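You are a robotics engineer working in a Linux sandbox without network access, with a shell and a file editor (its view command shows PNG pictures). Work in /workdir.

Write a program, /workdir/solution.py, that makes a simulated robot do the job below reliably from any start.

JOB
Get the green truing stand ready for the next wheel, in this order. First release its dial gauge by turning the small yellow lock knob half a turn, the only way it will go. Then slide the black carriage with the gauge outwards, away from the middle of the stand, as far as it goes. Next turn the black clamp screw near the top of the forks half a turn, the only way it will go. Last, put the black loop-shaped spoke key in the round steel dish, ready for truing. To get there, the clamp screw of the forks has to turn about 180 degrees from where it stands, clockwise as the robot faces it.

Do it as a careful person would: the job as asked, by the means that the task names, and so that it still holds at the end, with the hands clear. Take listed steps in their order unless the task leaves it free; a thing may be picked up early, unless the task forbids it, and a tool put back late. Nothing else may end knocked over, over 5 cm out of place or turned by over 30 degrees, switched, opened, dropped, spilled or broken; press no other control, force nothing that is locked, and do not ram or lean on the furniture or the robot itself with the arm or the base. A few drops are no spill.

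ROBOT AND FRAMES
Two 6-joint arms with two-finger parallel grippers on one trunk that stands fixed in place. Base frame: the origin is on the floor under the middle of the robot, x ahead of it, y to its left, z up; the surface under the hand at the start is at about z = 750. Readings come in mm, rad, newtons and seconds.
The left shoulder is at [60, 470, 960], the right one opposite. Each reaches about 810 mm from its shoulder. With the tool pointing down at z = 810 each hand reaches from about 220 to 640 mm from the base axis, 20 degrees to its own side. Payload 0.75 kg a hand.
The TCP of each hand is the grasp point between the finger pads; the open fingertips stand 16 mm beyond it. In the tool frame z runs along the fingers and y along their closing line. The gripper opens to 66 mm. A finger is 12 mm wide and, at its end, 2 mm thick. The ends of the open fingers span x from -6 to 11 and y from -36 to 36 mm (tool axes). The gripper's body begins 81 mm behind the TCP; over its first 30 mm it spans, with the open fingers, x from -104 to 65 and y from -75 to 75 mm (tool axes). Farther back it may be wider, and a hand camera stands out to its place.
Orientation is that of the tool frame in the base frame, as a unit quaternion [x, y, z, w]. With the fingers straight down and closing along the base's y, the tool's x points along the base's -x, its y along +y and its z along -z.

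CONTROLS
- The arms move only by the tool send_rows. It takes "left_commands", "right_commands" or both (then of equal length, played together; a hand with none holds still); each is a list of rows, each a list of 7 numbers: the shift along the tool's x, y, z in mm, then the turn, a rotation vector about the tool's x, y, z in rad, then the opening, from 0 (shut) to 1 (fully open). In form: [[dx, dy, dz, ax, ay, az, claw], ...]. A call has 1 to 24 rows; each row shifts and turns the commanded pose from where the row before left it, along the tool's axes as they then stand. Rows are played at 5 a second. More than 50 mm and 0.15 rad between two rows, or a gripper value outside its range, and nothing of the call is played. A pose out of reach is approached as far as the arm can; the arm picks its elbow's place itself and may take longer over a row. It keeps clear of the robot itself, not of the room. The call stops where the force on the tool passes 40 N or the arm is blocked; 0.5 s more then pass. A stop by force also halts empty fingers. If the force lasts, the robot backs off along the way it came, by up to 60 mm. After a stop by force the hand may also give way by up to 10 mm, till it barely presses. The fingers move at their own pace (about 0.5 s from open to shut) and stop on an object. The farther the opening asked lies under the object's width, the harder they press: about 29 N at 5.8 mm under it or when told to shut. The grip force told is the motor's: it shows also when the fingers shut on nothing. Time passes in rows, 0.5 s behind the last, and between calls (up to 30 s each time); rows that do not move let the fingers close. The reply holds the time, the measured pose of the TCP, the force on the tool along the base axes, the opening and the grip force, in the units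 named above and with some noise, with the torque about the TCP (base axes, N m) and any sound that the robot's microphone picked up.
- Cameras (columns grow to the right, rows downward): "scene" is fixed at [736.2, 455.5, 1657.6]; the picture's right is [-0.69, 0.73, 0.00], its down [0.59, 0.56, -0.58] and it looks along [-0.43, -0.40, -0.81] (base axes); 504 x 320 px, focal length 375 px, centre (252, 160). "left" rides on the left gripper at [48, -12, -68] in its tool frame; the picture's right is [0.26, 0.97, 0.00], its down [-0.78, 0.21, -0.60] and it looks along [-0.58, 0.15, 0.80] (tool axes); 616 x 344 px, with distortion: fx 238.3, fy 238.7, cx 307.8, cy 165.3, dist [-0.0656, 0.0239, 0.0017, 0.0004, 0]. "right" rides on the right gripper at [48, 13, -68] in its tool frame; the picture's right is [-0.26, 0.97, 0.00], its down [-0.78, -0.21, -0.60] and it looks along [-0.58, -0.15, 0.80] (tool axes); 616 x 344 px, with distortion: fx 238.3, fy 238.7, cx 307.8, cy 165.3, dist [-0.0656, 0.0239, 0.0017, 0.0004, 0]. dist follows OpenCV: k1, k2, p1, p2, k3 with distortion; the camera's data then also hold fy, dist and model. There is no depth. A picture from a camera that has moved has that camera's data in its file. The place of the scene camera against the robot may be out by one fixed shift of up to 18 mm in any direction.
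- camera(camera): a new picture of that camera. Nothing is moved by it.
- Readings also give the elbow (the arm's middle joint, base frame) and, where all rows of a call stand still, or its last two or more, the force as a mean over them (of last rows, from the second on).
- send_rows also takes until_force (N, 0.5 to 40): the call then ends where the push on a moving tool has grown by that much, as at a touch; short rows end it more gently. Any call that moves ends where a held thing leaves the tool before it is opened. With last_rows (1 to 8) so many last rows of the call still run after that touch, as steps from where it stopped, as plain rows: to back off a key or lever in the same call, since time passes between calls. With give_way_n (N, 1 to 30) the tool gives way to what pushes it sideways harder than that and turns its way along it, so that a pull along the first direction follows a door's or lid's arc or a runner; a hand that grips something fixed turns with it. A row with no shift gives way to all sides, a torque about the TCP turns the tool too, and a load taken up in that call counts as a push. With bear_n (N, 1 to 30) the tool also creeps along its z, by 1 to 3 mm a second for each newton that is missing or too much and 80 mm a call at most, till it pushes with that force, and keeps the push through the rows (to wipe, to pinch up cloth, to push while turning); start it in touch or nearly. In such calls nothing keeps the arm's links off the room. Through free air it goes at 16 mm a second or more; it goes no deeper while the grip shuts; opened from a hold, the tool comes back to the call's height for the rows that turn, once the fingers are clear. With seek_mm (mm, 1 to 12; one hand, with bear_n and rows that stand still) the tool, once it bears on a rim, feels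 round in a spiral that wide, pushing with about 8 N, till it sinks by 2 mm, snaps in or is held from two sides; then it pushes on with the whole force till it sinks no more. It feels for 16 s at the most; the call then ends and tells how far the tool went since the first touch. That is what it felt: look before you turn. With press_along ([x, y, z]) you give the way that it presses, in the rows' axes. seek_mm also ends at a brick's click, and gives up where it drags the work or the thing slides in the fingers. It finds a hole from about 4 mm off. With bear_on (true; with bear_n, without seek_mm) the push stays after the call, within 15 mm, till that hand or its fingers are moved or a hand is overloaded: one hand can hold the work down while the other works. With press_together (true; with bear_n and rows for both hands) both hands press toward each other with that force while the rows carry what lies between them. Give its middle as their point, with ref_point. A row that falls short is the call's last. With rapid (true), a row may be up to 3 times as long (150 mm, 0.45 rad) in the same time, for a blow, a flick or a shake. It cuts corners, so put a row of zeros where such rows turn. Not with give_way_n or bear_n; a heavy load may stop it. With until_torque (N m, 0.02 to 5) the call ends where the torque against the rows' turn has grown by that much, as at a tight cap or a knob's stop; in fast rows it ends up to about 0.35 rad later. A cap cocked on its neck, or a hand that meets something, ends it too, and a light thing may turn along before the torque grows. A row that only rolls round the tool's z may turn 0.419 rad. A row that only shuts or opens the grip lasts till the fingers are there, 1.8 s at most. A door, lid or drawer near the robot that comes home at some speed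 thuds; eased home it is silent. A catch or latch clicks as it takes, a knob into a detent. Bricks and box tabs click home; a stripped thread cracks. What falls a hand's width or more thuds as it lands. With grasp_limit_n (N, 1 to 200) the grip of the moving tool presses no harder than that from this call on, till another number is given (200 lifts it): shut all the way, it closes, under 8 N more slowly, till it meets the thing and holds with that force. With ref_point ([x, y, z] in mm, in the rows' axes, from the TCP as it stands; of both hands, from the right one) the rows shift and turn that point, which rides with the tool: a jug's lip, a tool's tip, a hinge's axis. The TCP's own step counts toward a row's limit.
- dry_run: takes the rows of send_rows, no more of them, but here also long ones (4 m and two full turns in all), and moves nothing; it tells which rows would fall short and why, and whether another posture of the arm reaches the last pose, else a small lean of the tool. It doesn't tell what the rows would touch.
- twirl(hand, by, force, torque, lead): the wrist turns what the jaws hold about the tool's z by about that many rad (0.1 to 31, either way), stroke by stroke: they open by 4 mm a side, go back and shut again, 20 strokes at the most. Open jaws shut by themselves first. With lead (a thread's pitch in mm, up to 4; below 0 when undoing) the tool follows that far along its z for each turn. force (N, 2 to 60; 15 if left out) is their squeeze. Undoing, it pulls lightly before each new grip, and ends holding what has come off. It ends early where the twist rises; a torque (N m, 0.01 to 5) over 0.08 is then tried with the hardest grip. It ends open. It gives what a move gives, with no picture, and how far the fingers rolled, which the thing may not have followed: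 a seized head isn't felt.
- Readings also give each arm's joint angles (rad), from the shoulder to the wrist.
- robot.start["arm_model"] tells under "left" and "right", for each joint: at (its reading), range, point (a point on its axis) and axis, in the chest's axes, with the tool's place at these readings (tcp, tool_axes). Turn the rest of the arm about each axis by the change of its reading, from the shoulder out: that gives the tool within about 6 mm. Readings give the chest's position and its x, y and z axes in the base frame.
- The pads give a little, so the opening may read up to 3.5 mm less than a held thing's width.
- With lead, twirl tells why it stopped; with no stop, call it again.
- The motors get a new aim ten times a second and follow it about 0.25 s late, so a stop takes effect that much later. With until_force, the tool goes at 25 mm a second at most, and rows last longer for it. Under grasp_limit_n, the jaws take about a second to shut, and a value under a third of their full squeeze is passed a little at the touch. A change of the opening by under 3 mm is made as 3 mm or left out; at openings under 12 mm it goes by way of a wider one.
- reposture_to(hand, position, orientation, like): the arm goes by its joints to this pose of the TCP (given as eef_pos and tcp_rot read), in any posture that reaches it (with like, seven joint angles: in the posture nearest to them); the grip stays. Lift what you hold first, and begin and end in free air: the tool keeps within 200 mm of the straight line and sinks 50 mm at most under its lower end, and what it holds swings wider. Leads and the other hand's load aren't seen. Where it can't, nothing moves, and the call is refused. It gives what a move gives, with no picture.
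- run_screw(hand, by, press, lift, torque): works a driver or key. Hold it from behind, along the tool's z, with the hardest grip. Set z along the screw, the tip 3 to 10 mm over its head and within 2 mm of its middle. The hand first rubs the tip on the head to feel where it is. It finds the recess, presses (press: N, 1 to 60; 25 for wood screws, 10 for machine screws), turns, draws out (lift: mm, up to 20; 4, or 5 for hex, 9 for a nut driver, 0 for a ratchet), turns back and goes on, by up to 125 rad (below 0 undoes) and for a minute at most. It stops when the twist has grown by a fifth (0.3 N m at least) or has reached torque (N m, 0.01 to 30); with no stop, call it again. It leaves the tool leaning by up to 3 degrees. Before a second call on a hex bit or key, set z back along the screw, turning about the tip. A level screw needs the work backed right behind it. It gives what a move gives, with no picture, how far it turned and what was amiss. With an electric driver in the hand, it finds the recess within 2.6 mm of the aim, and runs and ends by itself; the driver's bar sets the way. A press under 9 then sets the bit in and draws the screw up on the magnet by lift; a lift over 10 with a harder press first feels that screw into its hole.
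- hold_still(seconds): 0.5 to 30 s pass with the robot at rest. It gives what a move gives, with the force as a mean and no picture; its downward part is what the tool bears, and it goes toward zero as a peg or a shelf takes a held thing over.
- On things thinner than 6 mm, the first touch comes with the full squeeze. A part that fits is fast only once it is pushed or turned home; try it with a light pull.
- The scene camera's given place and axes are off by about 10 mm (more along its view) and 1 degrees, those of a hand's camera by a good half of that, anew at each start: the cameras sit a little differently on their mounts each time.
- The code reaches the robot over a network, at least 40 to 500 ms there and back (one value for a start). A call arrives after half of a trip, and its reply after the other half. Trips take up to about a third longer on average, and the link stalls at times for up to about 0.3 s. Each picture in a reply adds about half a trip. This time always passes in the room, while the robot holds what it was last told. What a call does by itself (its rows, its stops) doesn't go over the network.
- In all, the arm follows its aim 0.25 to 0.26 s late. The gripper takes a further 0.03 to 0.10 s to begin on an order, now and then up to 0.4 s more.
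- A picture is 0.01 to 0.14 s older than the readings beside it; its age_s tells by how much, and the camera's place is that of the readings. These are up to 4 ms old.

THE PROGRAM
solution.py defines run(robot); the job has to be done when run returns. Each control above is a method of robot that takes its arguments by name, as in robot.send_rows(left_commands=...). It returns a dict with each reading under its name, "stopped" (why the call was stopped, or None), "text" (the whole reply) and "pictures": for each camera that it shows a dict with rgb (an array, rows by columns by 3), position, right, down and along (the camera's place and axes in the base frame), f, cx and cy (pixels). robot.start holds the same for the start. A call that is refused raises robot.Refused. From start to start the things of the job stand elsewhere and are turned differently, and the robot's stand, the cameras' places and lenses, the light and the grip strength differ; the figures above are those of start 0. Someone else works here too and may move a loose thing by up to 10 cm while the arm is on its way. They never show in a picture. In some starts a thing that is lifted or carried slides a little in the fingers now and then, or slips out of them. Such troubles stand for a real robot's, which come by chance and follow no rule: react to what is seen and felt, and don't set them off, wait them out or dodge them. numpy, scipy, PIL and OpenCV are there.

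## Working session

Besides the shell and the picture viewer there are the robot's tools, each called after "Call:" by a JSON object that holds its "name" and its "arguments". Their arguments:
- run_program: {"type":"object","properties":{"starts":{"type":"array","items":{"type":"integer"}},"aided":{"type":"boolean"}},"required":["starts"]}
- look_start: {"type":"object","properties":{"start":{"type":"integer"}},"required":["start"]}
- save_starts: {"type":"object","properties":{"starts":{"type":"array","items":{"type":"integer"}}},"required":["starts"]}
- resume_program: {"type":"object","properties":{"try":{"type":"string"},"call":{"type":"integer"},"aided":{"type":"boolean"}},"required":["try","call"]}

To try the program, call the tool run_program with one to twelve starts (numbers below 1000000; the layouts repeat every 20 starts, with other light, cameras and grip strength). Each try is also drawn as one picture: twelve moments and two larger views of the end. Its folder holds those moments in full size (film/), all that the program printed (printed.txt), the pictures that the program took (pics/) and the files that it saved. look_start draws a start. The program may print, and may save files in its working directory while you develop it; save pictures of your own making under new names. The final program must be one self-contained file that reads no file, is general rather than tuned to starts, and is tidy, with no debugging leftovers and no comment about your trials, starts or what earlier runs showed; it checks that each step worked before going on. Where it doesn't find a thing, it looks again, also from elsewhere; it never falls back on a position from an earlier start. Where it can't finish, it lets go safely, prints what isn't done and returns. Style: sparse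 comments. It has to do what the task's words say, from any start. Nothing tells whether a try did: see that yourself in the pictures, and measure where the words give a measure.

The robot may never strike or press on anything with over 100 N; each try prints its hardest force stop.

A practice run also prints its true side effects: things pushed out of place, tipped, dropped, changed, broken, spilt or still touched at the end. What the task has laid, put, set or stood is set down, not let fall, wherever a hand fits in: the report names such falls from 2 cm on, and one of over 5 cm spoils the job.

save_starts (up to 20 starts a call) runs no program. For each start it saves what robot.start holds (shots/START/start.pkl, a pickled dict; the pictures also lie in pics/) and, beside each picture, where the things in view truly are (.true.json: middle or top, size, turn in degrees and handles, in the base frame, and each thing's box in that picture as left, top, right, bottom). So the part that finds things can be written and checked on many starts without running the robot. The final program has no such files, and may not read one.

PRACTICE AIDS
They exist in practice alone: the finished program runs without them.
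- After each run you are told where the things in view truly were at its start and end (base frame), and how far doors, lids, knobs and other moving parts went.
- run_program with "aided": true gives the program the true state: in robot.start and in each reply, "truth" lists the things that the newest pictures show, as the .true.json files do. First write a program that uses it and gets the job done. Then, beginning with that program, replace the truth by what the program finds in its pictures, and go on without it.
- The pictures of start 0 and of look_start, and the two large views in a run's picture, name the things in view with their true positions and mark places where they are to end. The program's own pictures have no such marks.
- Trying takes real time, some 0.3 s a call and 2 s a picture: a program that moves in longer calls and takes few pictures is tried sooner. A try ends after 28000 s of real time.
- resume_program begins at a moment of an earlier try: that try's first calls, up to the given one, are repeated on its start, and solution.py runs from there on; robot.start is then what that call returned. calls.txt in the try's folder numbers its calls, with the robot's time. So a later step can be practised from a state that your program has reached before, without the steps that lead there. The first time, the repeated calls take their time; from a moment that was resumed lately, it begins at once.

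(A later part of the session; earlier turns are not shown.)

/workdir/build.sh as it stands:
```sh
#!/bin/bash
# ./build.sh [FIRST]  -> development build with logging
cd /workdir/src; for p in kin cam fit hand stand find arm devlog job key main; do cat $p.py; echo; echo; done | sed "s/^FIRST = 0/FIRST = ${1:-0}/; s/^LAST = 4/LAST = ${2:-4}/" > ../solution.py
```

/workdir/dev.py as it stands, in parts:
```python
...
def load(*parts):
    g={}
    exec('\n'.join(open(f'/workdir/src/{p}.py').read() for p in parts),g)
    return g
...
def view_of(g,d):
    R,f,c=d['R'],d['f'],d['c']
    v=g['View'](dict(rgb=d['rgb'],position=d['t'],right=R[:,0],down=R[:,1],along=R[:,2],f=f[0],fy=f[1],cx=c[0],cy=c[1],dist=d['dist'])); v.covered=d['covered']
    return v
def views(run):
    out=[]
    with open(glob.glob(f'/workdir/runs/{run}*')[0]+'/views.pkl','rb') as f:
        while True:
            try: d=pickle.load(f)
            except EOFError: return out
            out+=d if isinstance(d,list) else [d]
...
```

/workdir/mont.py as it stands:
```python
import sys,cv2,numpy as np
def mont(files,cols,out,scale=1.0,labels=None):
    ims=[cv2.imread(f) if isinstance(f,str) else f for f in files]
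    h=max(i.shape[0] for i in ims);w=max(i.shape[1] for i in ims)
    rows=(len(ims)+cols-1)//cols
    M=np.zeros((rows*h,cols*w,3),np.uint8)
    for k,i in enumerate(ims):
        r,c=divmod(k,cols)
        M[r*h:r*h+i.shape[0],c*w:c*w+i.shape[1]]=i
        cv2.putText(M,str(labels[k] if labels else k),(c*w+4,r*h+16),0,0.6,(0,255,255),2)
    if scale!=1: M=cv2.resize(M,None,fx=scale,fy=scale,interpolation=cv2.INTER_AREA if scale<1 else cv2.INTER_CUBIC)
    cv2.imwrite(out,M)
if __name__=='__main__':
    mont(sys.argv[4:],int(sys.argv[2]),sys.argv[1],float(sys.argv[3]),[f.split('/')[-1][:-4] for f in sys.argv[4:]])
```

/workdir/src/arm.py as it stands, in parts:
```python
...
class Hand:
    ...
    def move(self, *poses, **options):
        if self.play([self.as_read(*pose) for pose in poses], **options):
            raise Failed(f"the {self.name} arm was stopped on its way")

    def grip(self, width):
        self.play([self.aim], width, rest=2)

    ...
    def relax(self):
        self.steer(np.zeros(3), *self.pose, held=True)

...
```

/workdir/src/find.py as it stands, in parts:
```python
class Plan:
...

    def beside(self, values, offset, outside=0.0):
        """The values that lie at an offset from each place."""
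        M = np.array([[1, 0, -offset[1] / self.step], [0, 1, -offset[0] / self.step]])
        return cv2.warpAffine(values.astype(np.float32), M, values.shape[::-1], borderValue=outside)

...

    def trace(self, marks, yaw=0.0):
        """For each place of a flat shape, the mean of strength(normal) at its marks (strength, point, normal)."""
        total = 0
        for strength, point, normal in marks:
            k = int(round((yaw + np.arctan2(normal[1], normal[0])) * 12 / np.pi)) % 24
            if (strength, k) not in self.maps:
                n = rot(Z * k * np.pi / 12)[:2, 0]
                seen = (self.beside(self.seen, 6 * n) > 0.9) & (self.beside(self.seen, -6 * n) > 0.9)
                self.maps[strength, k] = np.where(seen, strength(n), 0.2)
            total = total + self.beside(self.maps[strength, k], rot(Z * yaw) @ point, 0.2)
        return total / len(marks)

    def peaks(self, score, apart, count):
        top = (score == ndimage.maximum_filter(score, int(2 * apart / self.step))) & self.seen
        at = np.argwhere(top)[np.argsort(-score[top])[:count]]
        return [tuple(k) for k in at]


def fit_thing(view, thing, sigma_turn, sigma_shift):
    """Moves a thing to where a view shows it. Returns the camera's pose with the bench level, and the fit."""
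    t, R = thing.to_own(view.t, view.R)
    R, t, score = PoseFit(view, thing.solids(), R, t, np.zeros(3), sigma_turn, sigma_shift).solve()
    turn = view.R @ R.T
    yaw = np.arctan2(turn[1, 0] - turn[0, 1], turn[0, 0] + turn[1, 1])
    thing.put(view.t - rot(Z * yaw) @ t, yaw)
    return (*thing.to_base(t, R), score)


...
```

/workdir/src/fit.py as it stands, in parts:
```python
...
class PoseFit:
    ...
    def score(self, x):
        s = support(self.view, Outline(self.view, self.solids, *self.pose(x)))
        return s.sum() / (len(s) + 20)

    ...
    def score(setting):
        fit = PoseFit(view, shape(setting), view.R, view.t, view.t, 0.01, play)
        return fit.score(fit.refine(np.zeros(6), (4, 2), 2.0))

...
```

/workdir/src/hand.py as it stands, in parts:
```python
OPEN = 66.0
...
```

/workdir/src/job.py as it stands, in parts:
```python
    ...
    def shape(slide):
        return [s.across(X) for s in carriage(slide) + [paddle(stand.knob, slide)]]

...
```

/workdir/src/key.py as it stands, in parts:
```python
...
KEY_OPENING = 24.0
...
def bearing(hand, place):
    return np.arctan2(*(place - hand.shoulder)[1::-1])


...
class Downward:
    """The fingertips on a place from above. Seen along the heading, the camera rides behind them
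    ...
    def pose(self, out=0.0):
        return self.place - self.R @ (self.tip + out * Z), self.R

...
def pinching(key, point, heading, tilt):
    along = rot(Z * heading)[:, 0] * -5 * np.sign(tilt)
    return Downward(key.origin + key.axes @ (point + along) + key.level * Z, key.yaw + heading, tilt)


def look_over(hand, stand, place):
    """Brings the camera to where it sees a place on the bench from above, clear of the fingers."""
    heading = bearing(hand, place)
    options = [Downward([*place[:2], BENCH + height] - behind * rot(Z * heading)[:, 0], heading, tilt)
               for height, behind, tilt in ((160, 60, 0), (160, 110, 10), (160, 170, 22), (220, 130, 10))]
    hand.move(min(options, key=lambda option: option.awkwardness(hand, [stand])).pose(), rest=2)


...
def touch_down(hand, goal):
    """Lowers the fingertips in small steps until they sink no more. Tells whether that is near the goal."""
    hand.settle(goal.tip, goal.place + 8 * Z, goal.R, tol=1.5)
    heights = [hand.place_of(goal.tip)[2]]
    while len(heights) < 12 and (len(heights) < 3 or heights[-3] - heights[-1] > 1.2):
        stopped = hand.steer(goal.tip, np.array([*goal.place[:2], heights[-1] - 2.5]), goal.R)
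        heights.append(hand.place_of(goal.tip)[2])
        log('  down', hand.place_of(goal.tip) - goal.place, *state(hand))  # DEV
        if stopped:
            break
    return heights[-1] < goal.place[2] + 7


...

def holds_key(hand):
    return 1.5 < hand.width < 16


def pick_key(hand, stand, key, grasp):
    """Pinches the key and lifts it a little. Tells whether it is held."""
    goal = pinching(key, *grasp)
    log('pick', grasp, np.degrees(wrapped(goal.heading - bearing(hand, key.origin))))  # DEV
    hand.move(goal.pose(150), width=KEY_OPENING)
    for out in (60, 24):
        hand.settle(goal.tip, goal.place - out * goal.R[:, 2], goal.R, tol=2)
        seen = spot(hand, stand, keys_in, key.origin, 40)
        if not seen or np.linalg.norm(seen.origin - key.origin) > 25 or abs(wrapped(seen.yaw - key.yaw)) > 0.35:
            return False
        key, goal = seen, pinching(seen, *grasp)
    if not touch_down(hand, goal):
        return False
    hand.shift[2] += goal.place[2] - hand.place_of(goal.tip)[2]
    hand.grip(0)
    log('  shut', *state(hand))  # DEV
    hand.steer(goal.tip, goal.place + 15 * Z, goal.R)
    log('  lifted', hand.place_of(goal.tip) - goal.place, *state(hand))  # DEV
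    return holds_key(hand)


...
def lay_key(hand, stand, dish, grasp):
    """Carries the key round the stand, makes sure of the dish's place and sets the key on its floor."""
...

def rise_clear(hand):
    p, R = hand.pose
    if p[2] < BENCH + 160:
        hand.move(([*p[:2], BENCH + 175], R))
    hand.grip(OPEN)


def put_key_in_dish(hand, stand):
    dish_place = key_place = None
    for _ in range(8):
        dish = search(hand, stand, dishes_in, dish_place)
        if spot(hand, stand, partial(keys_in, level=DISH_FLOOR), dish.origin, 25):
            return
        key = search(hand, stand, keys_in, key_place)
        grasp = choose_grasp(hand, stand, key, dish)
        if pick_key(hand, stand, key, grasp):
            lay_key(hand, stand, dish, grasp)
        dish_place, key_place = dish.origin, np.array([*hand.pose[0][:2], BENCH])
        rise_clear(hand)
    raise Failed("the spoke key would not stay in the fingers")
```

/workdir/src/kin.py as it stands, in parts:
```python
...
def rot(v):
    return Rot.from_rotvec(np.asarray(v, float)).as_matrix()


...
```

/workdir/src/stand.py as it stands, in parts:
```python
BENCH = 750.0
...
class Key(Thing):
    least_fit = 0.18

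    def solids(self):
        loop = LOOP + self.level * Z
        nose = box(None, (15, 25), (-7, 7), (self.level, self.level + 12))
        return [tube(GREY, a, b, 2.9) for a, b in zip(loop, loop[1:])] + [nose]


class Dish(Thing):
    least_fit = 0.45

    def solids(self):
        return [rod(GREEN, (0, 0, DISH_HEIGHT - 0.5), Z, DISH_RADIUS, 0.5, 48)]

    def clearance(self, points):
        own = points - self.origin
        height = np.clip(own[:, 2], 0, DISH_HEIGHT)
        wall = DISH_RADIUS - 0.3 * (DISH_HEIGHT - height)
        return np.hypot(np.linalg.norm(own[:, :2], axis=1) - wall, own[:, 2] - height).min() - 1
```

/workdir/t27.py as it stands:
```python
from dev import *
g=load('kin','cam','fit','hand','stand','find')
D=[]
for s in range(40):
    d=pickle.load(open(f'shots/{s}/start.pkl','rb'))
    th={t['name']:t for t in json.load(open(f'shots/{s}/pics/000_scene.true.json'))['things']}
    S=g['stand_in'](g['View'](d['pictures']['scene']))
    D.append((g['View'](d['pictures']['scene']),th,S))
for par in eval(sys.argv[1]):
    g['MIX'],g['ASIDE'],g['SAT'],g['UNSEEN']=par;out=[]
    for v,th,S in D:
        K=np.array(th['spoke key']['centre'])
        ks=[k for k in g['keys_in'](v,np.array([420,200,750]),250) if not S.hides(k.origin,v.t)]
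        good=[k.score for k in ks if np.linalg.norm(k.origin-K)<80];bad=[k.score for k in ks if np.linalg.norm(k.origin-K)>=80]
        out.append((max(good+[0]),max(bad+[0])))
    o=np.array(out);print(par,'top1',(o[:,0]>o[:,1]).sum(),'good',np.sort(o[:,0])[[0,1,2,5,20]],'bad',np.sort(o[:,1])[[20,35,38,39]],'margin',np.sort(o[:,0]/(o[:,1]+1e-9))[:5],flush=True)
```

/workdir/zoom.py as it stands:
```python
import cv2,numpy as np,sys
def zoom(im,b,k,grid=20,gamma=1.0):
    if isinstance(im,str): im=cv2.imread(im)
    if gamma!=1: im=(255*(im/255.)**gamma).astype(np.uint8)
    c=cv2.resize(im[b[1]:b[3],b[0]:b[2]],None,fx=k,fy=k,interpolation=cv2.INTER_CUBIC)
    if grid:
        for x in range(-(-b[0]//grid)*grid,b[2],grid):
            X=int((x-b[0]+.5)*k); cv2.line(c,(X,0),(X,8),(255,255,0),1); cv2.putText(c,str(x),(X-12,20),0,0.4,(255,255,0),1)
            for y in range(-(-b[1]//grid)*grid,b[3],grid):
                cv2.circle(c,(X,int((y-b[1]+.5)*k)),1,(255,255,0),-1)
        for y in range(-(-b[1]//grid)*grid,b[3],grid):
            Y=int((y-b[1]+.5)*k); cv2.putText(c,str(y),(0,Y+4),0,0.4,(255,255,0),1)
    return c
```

```bash
cd /workdir; for s in 17 19; do echo "=== $s"; cut -c1-130 runs/014_start$s/log.txt | head -62; done
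```

```text
=== 17
left mount 0.56 [ 47.3 -15.6 -77.2] [ 47.7 -11.3 -67.4]
right mount 0.41 [ 47.3  12.3 -73.5] [ 48.   13.2 -67.2]
stand [555.8 -63.3 750. ] [553.3 -67.5 750. ] [ 0.1 -0.8]
== put the spoke key in the dish
  look at [618. 215. 750.]
    spot Dish 0.82 0.48 [624.2 208.7 750. ] -0 [-1.2 -0.1  2. ] [-0.1  1.   0. ]
    not spotted
  look at [414. 304. 750.]
    spot Key 0.87 0.60 [427.4 299.4 750. ] -44 [-1.2 -0.1  1.4] [-0.1  1.   0. ]
pick (array([ -6. , -18.3,   0. ]), 0.0, 20) -18.823384673566977
    spot Key 0.76 0.53 [432.8 313.4 750. ] -45 [-1.6 -0.3 -2.3] [-0.3  1.4 -0. ]
    spot Key 0.61 0.47 [432.2 316.8 750. ] -41 [-1.8 -0.  -4.1] [-0.   1.6  0. ]
  down [ 0.3 -0.6  6.4] lag [ 2  1 -2] F [-9  6  5] 12 w 24.3
  down [ 0.7 -2.1  4.8] lag [ 2  3 -3] F [-6  3  6] 9 w 24.3
  down [ 2.  -3.5  3.9] lag [-3  6 -6] F [ 5 -1  5] 7 w 24.3
  down [0.6 0.2 2.2] lag [-2  5 -3] F [ 6 -2  2] 7 w 24.3
  down [-1.7  0.2  0.4] lag [ 2  3 -3] F [-13   4   4] 14 w 24.3
  down [-1.1 -1.1 -0.9] lag [ 2  0 -4] F [-15   8  14] 22 w 24.3
  down [ 1.5 -1.9 -1.1] lag [ 1  2 -6] F [-11   9  18] 23 w 24.6
  down [ 1.5 -1.8 -1.3] lag [ -4   5 -10] F [-5  7 22] 24 w 24.3
  shut lag [ -3   8 -10] F [-6  0 15] 16 w 4.6
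  lifted [ 2.1  1.6 18.4] lag [1 3 6] F [ 10  -4 -10] 15 w 4.6
  carried [413.6 313.8 812.1] lag [ 5  1 10] F [ -2   0 -10] 11 w 4.6
  carried [462.1 284.1 809.5] lag [ 1  0 -1] F [-13   6   1] 15 w 4.6
  carried [509.1 255.  809.8] lag [ 2  0 -2] F [-13   7   2] 15 w 4.6
  carried [556.8 226.2 808.4] lag [ 2  0 -1] F [-18   8   2] 19 w 4.6
  carried [606.  196.4 809.7] lag [ 2  0 -1] F [-14   8   2] 17 w 4.6
    spot Dish 0.52 0.72 [626.2 220.3 750. ] 0 [-0.8  1.5 -4.4] [1.5 0.5 0. ]
  carried [605.9 206.4 808.6] lag [3 2 1] F [-22   9   0] 23 w 4.6
  down [-0.2  0.5  5.2] lag [ 1  4 -3] F [ 8 -3  3] 9 w 4.6
  down [-0.7 -1.3  0.7] lag [ 0  5 -5] F [ 2 -2  4] 5 w 4.6
  down [-0.  -1.2 -0.2] lag [ 2  5 -5] F [-22   9   5] 25 w 4.6
  down [ 2.6  0.2 -0.5] lag [-1  5 -5] F [11 -6  5] 14 w 4.6
  release lag [-1  5 -5] F [11 -6  5] 14 w 4.6
  look at [626.2 220.3 750. ]
    spot Dish 0.83 0.68 [620.3 215.8 750. ] -0 [-1.3  2.1 -5. ] [2.1 0.9 0. ]
    spot Key 0.70 0.23 [618.  213.3 750. ] -29 [-1.3  2.1 -5. ] [2.1 0.9 0. ]
=== 19
left mount 0.57 [ 47.2 -13.1 -68.5] [ 46.1 -12.5 -67.6]
right mount 0.58 [ 47.6  13.4 -63.4] [ 46.4  12.9 -67.2]
stand [535.1 -89.9 750. ] [ 546.2 -133.6  750. ] [-1.5 -4.7]
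== put the spoke key in the dish
  look at [555. 176. 750.]
    spot Dish 0.85 0.68 [558.7 145.7 750. ] -0 [ 1.9 -1.3 -1.6] [-1.1 -1.6  0. ]
    not spotted
  look at [414. 184. 750.]
    spot Key 0.90 0.57 [422.3 152.2 750. ] -98 [ 2.1 -1.4 -1.4] [-1.1 -1.8 -0. ]
pick (array([ -6. , -18.3,   0. ]), 0.0, 10) -56.65550787191111
    spot Key 0.80 0.59 [425.6 150.5 750. ] -99 [ 2.4 -1.3 -1.5] [-1.1 -2.  -0. ]
    not spotted
  look at [558.7 145.7 750. ]
    spot Dish 0.81 0.62 [561.4 142.2 750. ] 0 [ 2.8 -2.3 -3.2] [-2.  -2.5  0. ]
    not spotted
  look at [406.9 163.3 750. ]
    spot Key 0.90 0.59 [426.9 148.8 750. ] -98 [ 2.9 -2.4 -3.1] [-2.1 -2.5  0. ]
pick (array([ -6. , -18.3,   0. ]), 0.0, 10) -56.484323896909544
    spot Key 0.84 0.58 [427.3 149.3 750. ] -99 [ 3.1 -2.3 -3.1] [-2.1 -2.7  0. ]
    spot Key 0.65 0.34 [429.1 160.3 750. ] 53 [ 3.1 -2.3 -3.1] [-2.1 -2.7  0. ]
  look at [561.4 142.2 750. ]
    spot Dish 0.80 0.64 [562.1 140.7 750. ] 0 [ 3.  -2.7 -4.3] [-2.5 -2.6  0. ]
    not spotted
  look at [410.4 161.6 750. ]
    spot Key 0.90 0.59 [427.  147.7 750. ] -99 [ 3.1 -2.8 -4.5] [-2.5 -2.7  0. ]
pick (array([ -6. , -18.3,   0. ]), 0.0, 10) -57.28899391350198
    spot Key 0.81 0.57 [427.7 148.1 750. ] -99 [ 3.3 -2.9 -3.3] [-2.6 -2.9  0. ]
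    spot Key 0.64 0.29 [430.1 159.3 750. ] 45 [ 3.3 -2.9 -3.3] [-2.6 -2.9  0. ]
  look at [562.1 140.7 750. ]
    spot Dish 0.81 0.63 [562.8 139.  750. ] -0 [ 3.2 -3.4 -4.9] [-3.1 -2.8  0. ]
    not spotted
  look at [410.2 159.  750. ]
    spot Key 0.92 0.57 [428.4 145.1 750. ] -97 [ 3.3 -3.4 -5.1] [-3.1 -2.9  0. ]
pick (array([ -6. , -18.3,   0. ]), 0.0, 20) -55.99552452017696
    spot Key 0.86 0.56 [426.4 144.3 750. ] -100 [ 3.5 -3.4 -3.7] [-3.1 -3.1  0. ]
    spot Key 0.64 0.26 [428.1 156.9 750. ] 52 [ 3.5 -3.4 -3.7] [-3.1 -3.1  0. ]
  look at [562.8 139.  750. ]
    spot Dish 0.81 0.62 [562.8 138.8 750. ] 0 [ 3.1 -3.6 -4.8] [-3.3 -2.7  0. ]
    not spotted
  look at [411.7 162.4 750. ]
    spot Key 0.92 0.58 [427.8 145.  750. ] -98 [ 3.1 -3.6 -5. ] [-3.3 -2.7  0. ]
pick (array([ -6. , -18.3,   0. ]), 0.0, 20) -56.35363970573518
    spot Key 0.88 0.54 [425.8 144.5 750. ] -100 [ 3.4 -3.6 -4. ] [-3.3 -3.   0. ]
    spot Key 0.59 0.49 [426.3 145.3 750. ] -98 [ 3.5 -3.5 -3.5] [-3.1 -3.2  0. ]
  down [ 1.2 -1.7  7.4] lag [ 1  1 -7] F [-4  4  4] 7 w 23.9
  down [-1.6  1.2  4.4] lag [ 0  1 -2] F [ 8 -2  1] 8 w 23.9
  down [-1.2 -0.8  4. ] lag [ 2 -1 -5] F [-9  8  6] 13 w 23.9
  down [-1.2 -2.1  1.9] lag [ 2  2 -5] F [-12   7   3] 14 w 23.9
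  down [-2.2  0.5 -0.4] lag [ 2  3 -3] F [ 5 -4  1] 6 w 23.9
  down [ 1.3  1.5 -1.1] lag [ 2  1 -5] F [-7  5  4] 10 w 23.9
  down [ 0.4 -1.5 -2.8] lag [ 0  1 -5] F [-11   8   5] 15 w 23.9
  down [ 0.6 -1.7 -2.8] lag [ 0  2 -8] F [-12   9   7] 17 w 23.8
  down [ 0.5 -1.5 -3.1] lag [-1  4 -5] F [ 6 -5  3] 9 w 23.9
  shut lag [-2  3 -5] F [ 8 -5  3] 9 w 4.7
  lifted [-0.6  0.6 17. ] lag [ 7 -2 12] F [ -2  -1 -10] 10 w 4.7
  carried [409.6 161.1 813. ] lag [ 5 -3 12] F [ 2 -2 -9] 9 w 4.7
  carried [453.5 152.1 812.4] lag [ 3  2 -5] F [-14   9   2] 16 w 4.7
  carried [495.9 149.5 809. ] lag [ 2  0 -4] F [-13   9   2] 16 w 4.7
  carried [542.6 141.8 809. ] lag [ 2  1 -3] F [-18  12   2] 22 w 4.7
    not spotted
  look at [562.8 138.8 750. ]
    not spotted
```

```bash
cd /workdir && for s in 7 15; do echo "=== $s"; cut -c1-130 runs/014_start$s/log.txt | head -56; done; grep -n STOP runs/014_start7/log.txt
```

```text
=== 7
left mount 0.59 [ 46.7 -10.1 -66.3] [ 47.9 -10.6 -67.6]
right mount 0.50 [ 47.8  15.  -73.8] [ 48.4  13.5 -67.3]
stand [519.3 -67.8 750. ] [501.6 -68.2 750. ] [0.3 0.8]
== put the spoke key in the dish
  look at [564. 329. 750.]
    spot Dish 0.92 0.71 [552.9 328.2 750. ] 0 [ 0.9  0.7 -3.2] [ 0.6 -0.7  0. ]
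    not spotted
  look at [312.  48. 750.]
    spot Key 0.91 0.60 [306.4  68.8 750. ] -136 [ 0.8  0.6 -3.8] [ 0.5 -0.7  0. ]
pick (array([ -6. , -18.3,   0. ]), 0.0, 0) -77.08896053484504
    spot Key 0.82 0.58 [308.3  66.8 750. ] -136 [ 0.7  0.5 -3.5] [ 0.5 -0.6  0. ]
    not spotted
  look at [552.9 328.2 750. ]
    spot Dish 0.92 0.75 [555.2 330.5 750. ] -0 [ 1.8  1.  -4.5] [ 0.9 -1.6  0. ]
    not spotted
  look at [296.9  81.7 750. ]
    spot Key 0.84 0.50 [311.4  72.5 750. ] -130 [ 1.8  1.  -4.9] [ 0.8 -1.6  0. ]
pick (array([ -6. , -18.3,   0. ]), 0.0, 0) -72.57463807237859
    spot Key 0.79 0.53 [310.4  67.1 750. ] -131 [ 1.7  1.  -4.1] [ 0.9 -1.5  0. ]
    not spotted
  look at [555.2 330.5 750. ]
    spot Dish 0.92 0.77 [557.6 331.  750. ] -0 [ 2.5  1.1 -5.2] [ 1.  -2.2  0. ]
    not spotted
  look at [298.8  81.9 750. ]
    spot Key 0.83 0.57 [313.6  72.8 750. ] -136 [ 2.5  1.  -6. ] [ 0.9 -2.2  0. ]
pick (array([ -6. , -18.3,   0. ]), 0.0, 0) -78.31827841682022
    spot Key 0.78 0.53 [311.9  67.4 750. ] -135 [ 2.4  1.  -4.5] [ 0.8 -2.1  0. ]
    not spotted
  look at [557.6 331.  750. ]
    spot Dish 0.92 0.77 [557.7 331.3 750. ] 0 [ 2.4  1.3 -5.4] [ 1.1 -2.1  0. ]
    not spotted
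  look at [300.7  83.  750. ]
    spot Key 0.85 0.58 [313.2  72.9 750. ] -136 [ 2.5  1.2 -5.5] [ 1.  -2.2  0. ]
pick (array([ -6. , -18.3,   0. ]), 0.0, 0) -78.21546327396946
    spot Key 0.77 0.55 [312.2  67.9 750. ] -136 [ 2.4  1.1 -5.4] [ 0.9 -2.1  0. ]
    not spotted
  look at [557.7 331.3 750. ]
    spot Dish 0.92 0.77 [558.7 330.4 750. ] 0 [ 2.8  1.1 -6.4] [ 0.9 -2.5  0. ]
    not spotted
  look at [302.   82.3 750. ]
    spot Key 0.87 0.61 [314.6  72.3 750. ] -136 [ 2.8  1.  -7.2] [ 0.8 -2.4  0. ]
pick (array([ -6. , -18.3,   0. ]), 0.0, 0) -78.57848976202202
    spot Key 0.78 0.51 [312.9  67.8 750. ] -135 [ 2.9  0.9 -6.7] [ 0.8 -2.5  0. ]
    not spotted
  look at [558.7 330.4 750. ]
    spot Dish 0.92 0.77 [558.9 331.2 750. ] -0 [ 2.9  1.3 -6.4] [ 1.1 -2.5  0. ]
    not spotted
  look at [301.5  82.1 750. ]
    spot Key 0.79 0.59 [314.7  73.  750. ] -136 [ 2.9  1.2 -6.9] [ 1.  -2.5  0. ]
pick (array([ -6. , -18.3,   0. ]), 0.0, 0) -78.56538584917766
    spot Key 0.76 0.52 [313.2  67.7 750. ] -136 [ 3.   1.1 -5.7] [ 1.  -2.6  0. ]
    not spotted
  look at [558.9 331.2 750. ]
    spot Dish 0.93 0.77 [558.4 331.5 750. ] -0 [ 2.8  1.4 -6.3] [ 1.2 -2.4  0. ]
    not spotted
  look at [301.5  82.4 750. ]
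=== 15
left mount 0.55 [ 45.1 -11.5 -71.6] [ 46.1 -11.6 -67.4]
right mount 0.54 [ 48.2   8.6 -66.8] [ 46.6  13.6 -67.3]
stand [483.6 -58.6 750. ] [504.4 -51.1 750. ] [-0.9  3.3]
== put the spoke key in the dish
  look at [558. 263. 750.]
    spot Dish 0.91 0.46 [575.4 293.2 750. ] -0 [ 0.4 -0.6  1.7] [-0.5 -0.3  0. ]
    not spotted
  look at [292. 184. 750.]
    not spotted
  look at [330. 300. 750.]
    spot Key 0.68 0.29 [225.6 149.7 750. ] -121 [ 0.4 -0.6  1.7] [-0.5 -0.3  0. ]
    spot Key 0.78 0.53 [245.7 129.6 750. ] -129 [ 0.4 -0.7  0.6] [-0.6 -0.3  0. ]
pick (array([ -6. , -18.3,   0. ]), 0.0, 0) -67.12343019303306
    spot Key 0.69 0.57 [241.6 122.9 750. ] -125 [ 0.4 -0.7  0.7] [-0.6 -0.3  0. ]
    spot Key 0.61 0.55 [240.  120.2 750. ] -128 [ 0.5 -0.8 -0.2] [-0.6 -0.4  0. ]
  down [-0.5 -0.6  7.4] lag [-3  3 -7] F [ 1 -3  6] 7 w 23.6
  down [-1.2  0.7  3.6] lag [-1  0 -5] F [-6 10  3] 12 w 23.6
  down [0.4 0.4 0.9] lag [ 0  0 -5] F [-4  6  5] 9 w 23.6
  down [ 0.9  0.6 -1.5] lag [-1  0 -5] F [-4  6  6] 10 w 23.6
  down [ 1.1  0.5 -1.5] lag [-2 -1 -7] F [-4  6 11] 13 w 23.9
  down [ 1.2  0.5 -1.5] lag [ -3  -1 -10] F [-2  7 12] 14 w 24.1
  shut lag [ -1   0 -10] F [-6  9 12] 16 w 4.8
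  lifted [ 1.  -1.1 20.3] lag [ 1 -5  7] F [  0  -1 -11] 11 w 4.8
  carried [230.1 135.3 816. ] lag [ 1 -6  6] F [  0  -1 -11] 11 w 4.8
  carried [235.5 170.  817.9] lag [-2 -1  2] F [  7 -14  -6] 16 w 4.8
  carried [289.  186.7 815.2] lag [-1  2 -7] F [-9 10  0] 13 w 4.8
  carried [343.3 210.9 813.7] lag [  0   1 -10] F [-11   8   1] 13 w 4.8
  carried [394.7 229.1 807.6] lag [ 0  1 -8] F [-12   8   2] 14 w 4.8
  carried [447.9 247.4 810. ] lag [ 1  1 -7] F [-14   8   1] 17 w 4.8
  carried [503.7 265.7 810.3] lag [ 0  3 -8] F [-17   7   1] 19 w 4.8
  carried [555.4 286.1 811.8] lag [ 2  3 -9] F [-18   6   1] 18 w 4.8
    not spotted
  look at [575.4 293.2 750. ]
    not spotted
  look at [306. 182. 750.]
    not spotted
  look at [558. 263. 750.]
    not spotted
  look at [330. 300. 750.]
    not spotted
  look at [290. 130. 750.]
    not spotted
  look at [450. 180. 750.]
    spot Dish 0.58 0.09 [589.8 300.  750. ] 0     not spotted
  look at [570. 200. 750.]
    spot Dish 0.75 0.34 [586.4 300.1 750. ] -0     not spotted
  look at [540. 350. 750.]
    not spotted
  look at [420. 430. 750.]
    spot Dish 0.57 0.10 [468.1 256.1 750. ] 0     not spotted
  look at [250.  20. 750.]
    not spotted
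SETBACK Traceback (most recent call last):
  File "solution.py", line 1335, in run
    step(hand, stand)
    ~~~~^^^^^^^^^^^^^
134:left STOP stopped in row 1 (left hand): the force on the tool passed its limit at 54 N (the readings are from after the stop); the commanded pose is now the measured one [ 2.4 -3.9 -0.5]
221:left STOP stopped in row 1 (left hand): the force on the tool passed its limit at 47 N (the readings are from after the stop); the commanded pose is now the measured one [-1.6  3.  -0.5]
```

```bash
cd /workdir && sed -n '118,136p;215,223p' runs/014_start7/log.txt | cut -c1-140; cat > t29.py <<'E'
from dev import *
ims=[];lab=[]
for run,idx in eval(sys.argv[1]):
    V=[d for d in views(run) if d['tag']=='spot']
    for i in idx:
        d=V[i];im=d['rgb'][...,::-1].copy();m=d['covered'].astype(np.uint8)
        cv2.drawContours(im,cv2.findContours(m,cv2.RETR_LIST,cv2.CHAIN_APPROX_NONE)[0],-1,(0,255,0),1)
        ims.append(im);lab.append('%s %d h%.0f'%(run[9:],i,d['t'][2]-750))
mont(ims,2,'v/a.png',0.85,lab)
E
python t29.py "[('014_start19',(4,9,25,26)),('014_start15',(7,8,9,13))]"
```

```text
  look at [558.9 332.  750. ]
    spot Dish 0.92 0.78 [559.  331.6 750. ] -0 [ 3.   1.4 -6.5] [ 1.2 -2.6  0. ]
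    not spotted
  look at [301.8  83.1 750. ]
    spot Key 0.80 0.57 [315.2  73.6 750. ] -135 [ 3.1  1.3 -6.6] [ 1.1 -2.6  0. ]
pick (array([ -6. , -18.3,   0. ]), 0.0, 0) -77.68356513027544
    spot Key 0.75 0.52 [313.4  68.5 750. ] -136 [ 3.1  1.3 -6.1] [ 1.1 -2.7  0. ]
    spot Key 0.60 0.52 [312.5  67.2 750. ] -136 [ 3.1  1.3 -5.5] [ 1.1 -2.7  0. ]
  down [ 0.2 -1.4  8.2] lag [ 2  3 -6] F [-1  1  6] 6 w 24.1
  down [ 0.5 -1.3  6.1] lag [ 1  4 -7] F [ 0 -1  6] 6 w 24.1
  down [0.9 0.7 3.9] lag [ 0  3 -7] F [-1  2  5] 5 w 24.1
  down [ 0.2 -0.4  1.2] lag [-1  3 -7] F [ 1 -2  5] 6 w 24.1
  down [-0.  -0.4 -0.5] lag [ 0  4 -8] F [ 2 -3  6] 7 w 24.1
  down [-0.2  0.6 -2.2] lag [ 0  3 -8] F [-1  3  9] 10 w 24.1
  down [ 0.   0.1 -2.1] lag [ 2  0 -9] F [-8 12 12] 19 w 24.8
  down [ 0.2 -0.4 -2. ] lag [  1   0 -11] F [-6 10 16] 20 w 25.2
left STOP stopped in row 1 (left hand): the force on the tool passed its limit at 54 N (the readings are from after the stop); the commanded
  shut lag [0 0 0] F [ 2 -4  0] 5 w 16.3
  lifted [-1.1  0.9 15.7] lag [ 4 -5 14] F [  2  -4 -10] 11 w 4.8
  down [-0.4  0.6  7.6] lag [-2 -1 -3] F [ 2 -2  3] 5 w 24.1
  down [-0.  -0.3  5.7] lag [-3  1 -6] F [ 2 -2  5] 5 w 24.1
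  down [-1.2  0.3  3.4] lag [ 0  0 -5] F [-5  7  3] 10 w 24.1
  down [0.9 1.3 1.2] lag [ 1 -2 -5] F [-3  5  6] 9 w 24.1
  down [1.1 1.  1.2] lag [ 0 -2 -7] F [-9 17  9] 21 w 24.8
  down [1.3 0.8 1.1] lag [ -1  -3 -10] F [-5  9 16] 19 w 25.2
left STOP stopped in row 1 (left hand): the force on the tool passed its limit at 47 N (the readings are from after the stop); the commanded
  shut lag [0 0 0] F [-2  3  0] 3 w 10.0
  lifted [ 0.3  0.3 16.2] lag [ 3 -5 14] F [ 2 -3 -9] 10 w 4.8
```

View /workdir/v/a.png

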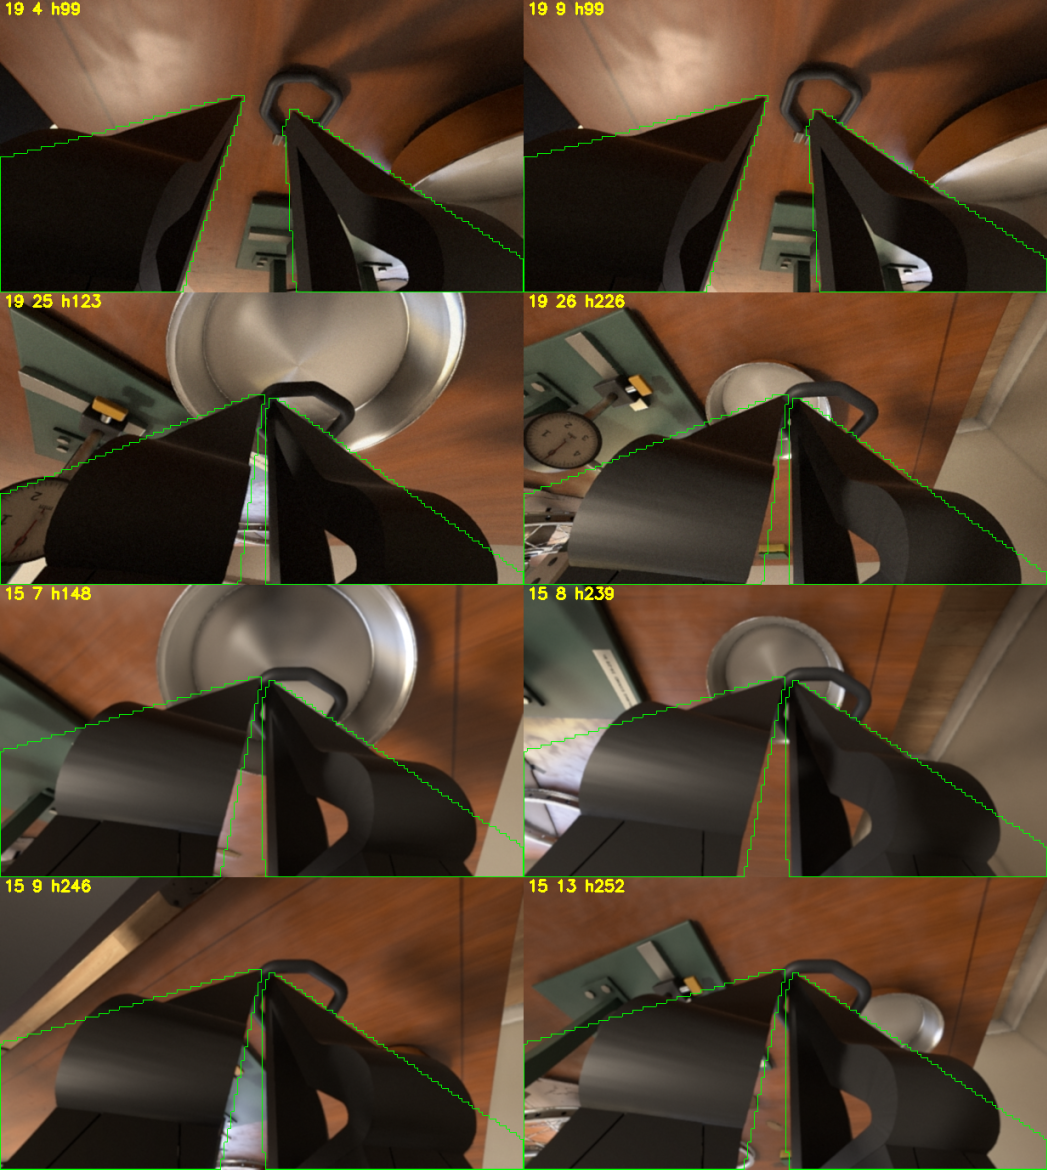

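```bash
cd /workdir && python - <<'E'
p='src/find.py';s=open(p).read()
a=s.index("    def trace(");b=s.index("def fit_thing")
s=s[:a]+'''    def trace(self, marks, yaw=0.0):
        """For each place of a flat shape, the mean of strength(normal) at its marks (strength, point, normal).

        Marks that are out of sight count only a little against it."""
        total = 0
        for strength, point, normal in marks:
            k = int(round((yaw + np.arctan2(normal[1], normal[0])) * 12 / np.pi)) % 24
            if (strength, k) not in self.maps:
                n = rot(Z * k * np.pi / 12)[:2, 0]
                seen = (self.beside(self.seen, 6 * n) > 0.9) & (self.beside(self.seen, -6 * n) > 0.9)
                self.maps[strength, k] = np.dstack([strength(n) * seen, seen])
            total = total + self.beside(self.maps[strength, k], rot(Z * yaw) @ point)
        return total[..., 0] / (0.65 * total[..., 1] + 0.35 * len(marks))

    def peaks(self, score, apart, count):
        top = (score == ndimage.maximum_filter(score, int(2 * apart / self.step))) & (score > 0.2)
        at = np.argwhere(top)[np.argsort(-score[top])[:count]]
        return [tuple(k) for k in at]


'''+s[b:]
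s=s.replace("def beside(self, values, offset, outside=0.0):","def beside(self, values, offset):").replace("M, values.shape[::-1], borderValue=outside)","M, values.shape[1::-1])")
open(p,'w').write(s)
p='src/stand.py';s=open(p).read()
s=s.replace("least_fit = 0.45","least_fit = 0.3");open(p,'w').write(s)
p='src/key.py';s=open(p).read()
s=s.replace('''    heading = bearing(hand, place)
    options = [Downward([*place[:2], BENCH + height] - behind * rot(Z * heading)[:, 0], heading, tilt)
               for height, behind, tilt in ((160, 60, 0), (160, 110, 10), (160, 170, 22), (220, 130, 10))]
''','''    heading = bearing(hand, place)
    ahead, nearer = rot(Z * heading)[:, 0], 55 * holds_key(hand)
    options = [Downward([*place[:2], BENCH + height] - (behind - nearer) * ahead, heading, tilt)
               for height, behind, tilt in ((160, 50, 0), (160, 100, 10), (160, 160, 22), (220, 120, 10))]
''')
s=s.replace('''        if stopped:
            break
    return heights''','''        if stopped:
            break
    hand.relax()
    return heights''')
s=s.replace('''    hand.move(goal.pose(150), width=KEY_OPENING)
    for out in (60, 24):''','''    hand.move(goal.pose(150))
    for out in (70, 40):''')
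s=s.replace('''    if not touch_down(hand, goal):
        return False
''','''    hand.grip(KEY_OPENING)
    if not touch_down(hand, goal):
        return False
''')
s=s.replace('''        if pick_key(hand, stand, key, grasp):
            lay_key(hand, stand, dish, grasp)
''','''        if pick_key(hand, stand, key, grasp):
            try:
                lay_key(hand, stand, dish, grasp)
            except Failed:
                put_back(hand, pinching(key, *grasp))
                raise
''')
s=s.replace('''def rise_clear(hand):
    p, R = hand.pose
    if p[2] < BENCH + 160:
        hand.move(([*p[:2], BENCH + 175], R))
    hand.grip(OPEN)
''','''def rise_clear(hand):
    p, R = hand.pose
    if p[2] < BENCH + 160:
        hand.move(([*p[:2], BENCH + 175], R))


def put_back(hand, goal):
    if holds_key(hand):
        rise_clear(hand)
        hand.move(goal.pose(160), goal.pose(40))
        touch_down(hand, goal)
''')
s=s.replace('''        rise_clear(hand)
    raise''','''        rise_clear(hand)
        hand.grip(OPEN)
    raise''')
a=s.index("def holds_key");b=s.index("def pick_key");h=s[a:b];s=s[:a]+s[b:]
s=s.replace("def look_over(",h+"def look_over(")
open(p,'w').write(s)
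E
cat > t30.py <<'E'
from dev import *
g=load('kin','cam','fit','hand','stand','find')
for run in sys.argv[1:]:
  seen=[]
  for i,d in enumerate([d for d in views(run) if d['tag']=='spot']):
    k=(d['finder'][:18],*(d['t']/25).round())
    if k in seen or i>40: continue
    seen.append(k);v=view_of(g,d);T=d['truth'];dish='dishes' in d['finder'];lv=13.5*('level' in d['finder'])
    K=T.get('steel parts dish' if dish else 'spoke key')
    c=g['dishes_in'](v,d['near'],130) if dish else g['keys_in'](v,d['near'],25 if lv else 130,lv)
    out='%s %2d h%3.0f %s'%(run[9:],i,v.t[2]-750,'dish' if dish else 'k-in' if lv else 'key ')
    for t in c[:2]:
        sc=g['fit_thing'](v,t,np.array([1.5,1.5,6.]),5.)[2]
        out+=' | %.2f %.2f d%3.0f'%(t.score,sc,np.linalg.norm((t.origin-K['centre'])[:2]) if K else -1)
        if not dish and K: out+=' y%4.0f'%((np.degrees(t.yaw)-K['yaw']+180)%360-180)
    print(out)
E
(python t30.py 014_start15 014_start17 > /tmp/a.txt & python t30.py 014_start19 > /tmp/b.txt; python t27.py "[(.5,3,.14,.15)]" >> /tmp/b.txt; wait; cat /tmp/a.txt /tmp/b.txt)
```

```text
15  0 h253 dish | 0.96 0.46 d 10 | 0.42 0.03 d255
15  1 h254 k-in | 0.20 0.01 d313 y 116
15  2 h241 key  | 0.68 0.52 d 23 y  -5 | 0.35 0.06 d107 y -57
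15  3 h245 key  | 0.62 0.25 d 36 y   9 | 0.34 0.13 d242 y  71
15  4 h248 key  | 0.78 0.53 d 20 y  -6 | 0.24 0.06 d182 y -20
15  5 h146 key  | 0.74 0.57 d 12 y  -2 | 0.32 0.06 d161 y -12
15  6 h113 key  | 0.67 0.55 d  9 y  -5 | 0.37 0.05 d163 y  -4
15  7 h148 dish | 0.62 0.51 d  4 | 0.44 0.07 d175
15  8 h239 dish | 0.81 0.50 d  7 | 0.52 0.26 d211
15  9 h246 dish | 0.59 0.22 d219 | 0.40 0.19 d386
15 11 h246 dish | 0.59 0.25 d191 | 0.41 0.21 d248
15 12 h250 dish | 0.61 0.25 d260 | 0.44 0.20 d377
15 13 h252 dish | 0.71 0.09 d 22 | 0.58 0.12 d272
15 14 h254 dish | 0.85 0.35 d 20 | 0.45 0.13 d236
15 15 h243 dish | 0.62 0.07 d108 | 0.58 0.42 d 13
15 16 h247 dish | 0.58 0.22 d229 | 0.44 0.09 d109
15 17 h251 dish | 0.56 0.09 d296 | 0.40 0.02 d253
15 21 h252 key  | 0.77 0.45 d 24 y  -9 | 0.31 0.08 d 99 y-108
15 22 h251 key  | 0.90 0.60 d 22 y  -3 | 0.33 0.05 d168 y-153
15 23 h147 key  | 0.89 0.59 d 14 y  -5 | 0.29 0.01 d 58 y -10
15 24 h112 key  | 0.77 0.45 d 10 y  -5 | 0.23 0.06 d120 y 117
15 25 h312 dish | 0.96 0.53 d 16 | 0.42 0.12 d212
15 26 h310 k-in
15 27 h313 key  | 0.73 0.46 d 29 y  -3
15 28 h301 key  | 0.87 0.58 d 28 y  -2 | 0.36 0.07 d181 y  80
15 29 h202 key  | 0.36 0.09 d172 y 155 | 0.34 0.09 d188 y  64
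15 30 h313 dish | 0.95 0.52 d 16 | 0.41 0.13 d210
15 31 h313 k-in
15 32 h311 key  | 0.32 0.14 d186 y  79 | 0.26 0.00 d255 y  65
15 33 h301 key  | 0.32 0.05 d383 y-153 | 0.31 0.13 d110 y  19
15 34 h308 key  | 0.79 0.47 d 28 y  -3 | 0.23 0.07 d 86 y-160
15 35 h309 key  | 0.91 0.58 d 27 y  -2 | 0.31 0.09 d182 y  80
15 38 h312 k-in
15 39 h313 key  | 0.35 0.16 d186 y  72 | 0.27 0.02 d182 y -78
17  0 h245 dish | 0.89 0.48 d 11 | 0.42 0.15 d200
17  1 h248 k-in
17  2 h248 key  | 0.94 0.60 d 17 y  -2 | 0.33 0.14 d 95 y-100
17  3 h129 key  | 0.80 0.53 d  4 y  -3 | 0.35 0.09 d213 y -10
17  4 h 96 key  | 0.69 0.47 d  2 y   1 | 0.32 0.11 d 99 y  -4
17  5 h132 dish | 0.65 0.72 d  1 | 0.40 0.28 d172
17  6 h233 dish | 0.90 0.69 d  6 | 0.41 0.12 d183
17  7 h233 k-in | 0.70 0.23 d  8 y  -7 | 0.20 0.04 d 51 y 180
19  0 h245 dish | 0.91 0.68 d  6 | 0.56 0.21 d143
19  1 h242 k-in
19  2 h237 key  | 0.92 0.57 d  4 y  -2 | 0.30 0.05 d156 y-136
19  3 h133 key  | 0.85 0.59 d  3 y  -3 | 0.38 0.00 d148 y -46
19  4 h 99 key  | 0.73 0.53 d  3 y  -3 | 0.37 0.00 d118 y -24
19  5 h235 dish | 0.84 0.61 d  2 | 0.60 0.15 d159
19  6 h232 k-in
19  7 h237 key  | 0.93 0.59 d  3 y  -2 | 0.39 0.00 d156 y -39
19 10 h237 dish | 0.84 0.64 d  1 | 0.61 0.10 d162
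19 11 h235 k-in
19 15 h239 dish | 0.83 0.65 d  1 | 0.62 0.15 d164
19 18 h119 key  | 0.86 0.56 d  4 y  -4 | 0.43 0.02 d137 y -39
19 19 h 86 key  | 0.69 0.26 d 10 y 148 | 0.42 0.07 d 83 y-166
19 21 h239 k-in
19 22 h239 key  | 0.92 0.58 d  5 y  -2 | 0.37 0.04 d135 y -24
19 25 h123 dish | 0.60 0.69 d  3 | 0.51 0.19 d137
19 28 h234 dish | 0.51 0.13 d371 | 0.42 0.08 d488
19 29 h244 dish | 0.56 0.13 d258 | 0.47 0.18 d420
19 30 h250 dish | 0.63 0.16 d200 | 0.45 0.11 d405
19 31 h248 dish | 0.59 0.11 d 84 | 0.55 0.10 d165
19 32 h246 dish | 0.65 0.47 d  3 | 0.58 0.09 d110
19 34 h235 dish | 0.58 0.50 d  7 | 0.54 0.09 d248
19 35 h242 dish | 0.51 0.08 d349 | 0.48 0.09 d505
19 36 h249 dish | 0.60 0.17 d271 | 0.41 0.04 d265
19 39 h246 key  | 0.23 0.08 d236 y 179 | 0.22 0.05 d501 y  -0
19 40 h250 key  | 0.35 0.07 d408 y 172 | 0.32 0.01 d152 y-143
(0.5, 3, 0.14, 0.15) top1 39 good [0.25 0.36 0.36 0.56 0.74] bad [0.23 0.31 0.34 0.37] margin [0.98 1.13 1.53 1.63 2.31]
```

```bash
cd /workdir && sed -i 's/least_fit = 0.3$/least_fit = 0.36/; s/least_fit = 0.18/least_fit = 0.15/' src/stand.py && ./build.sh 3 4 && python -c "import solution"
```

```text
(no output)
```

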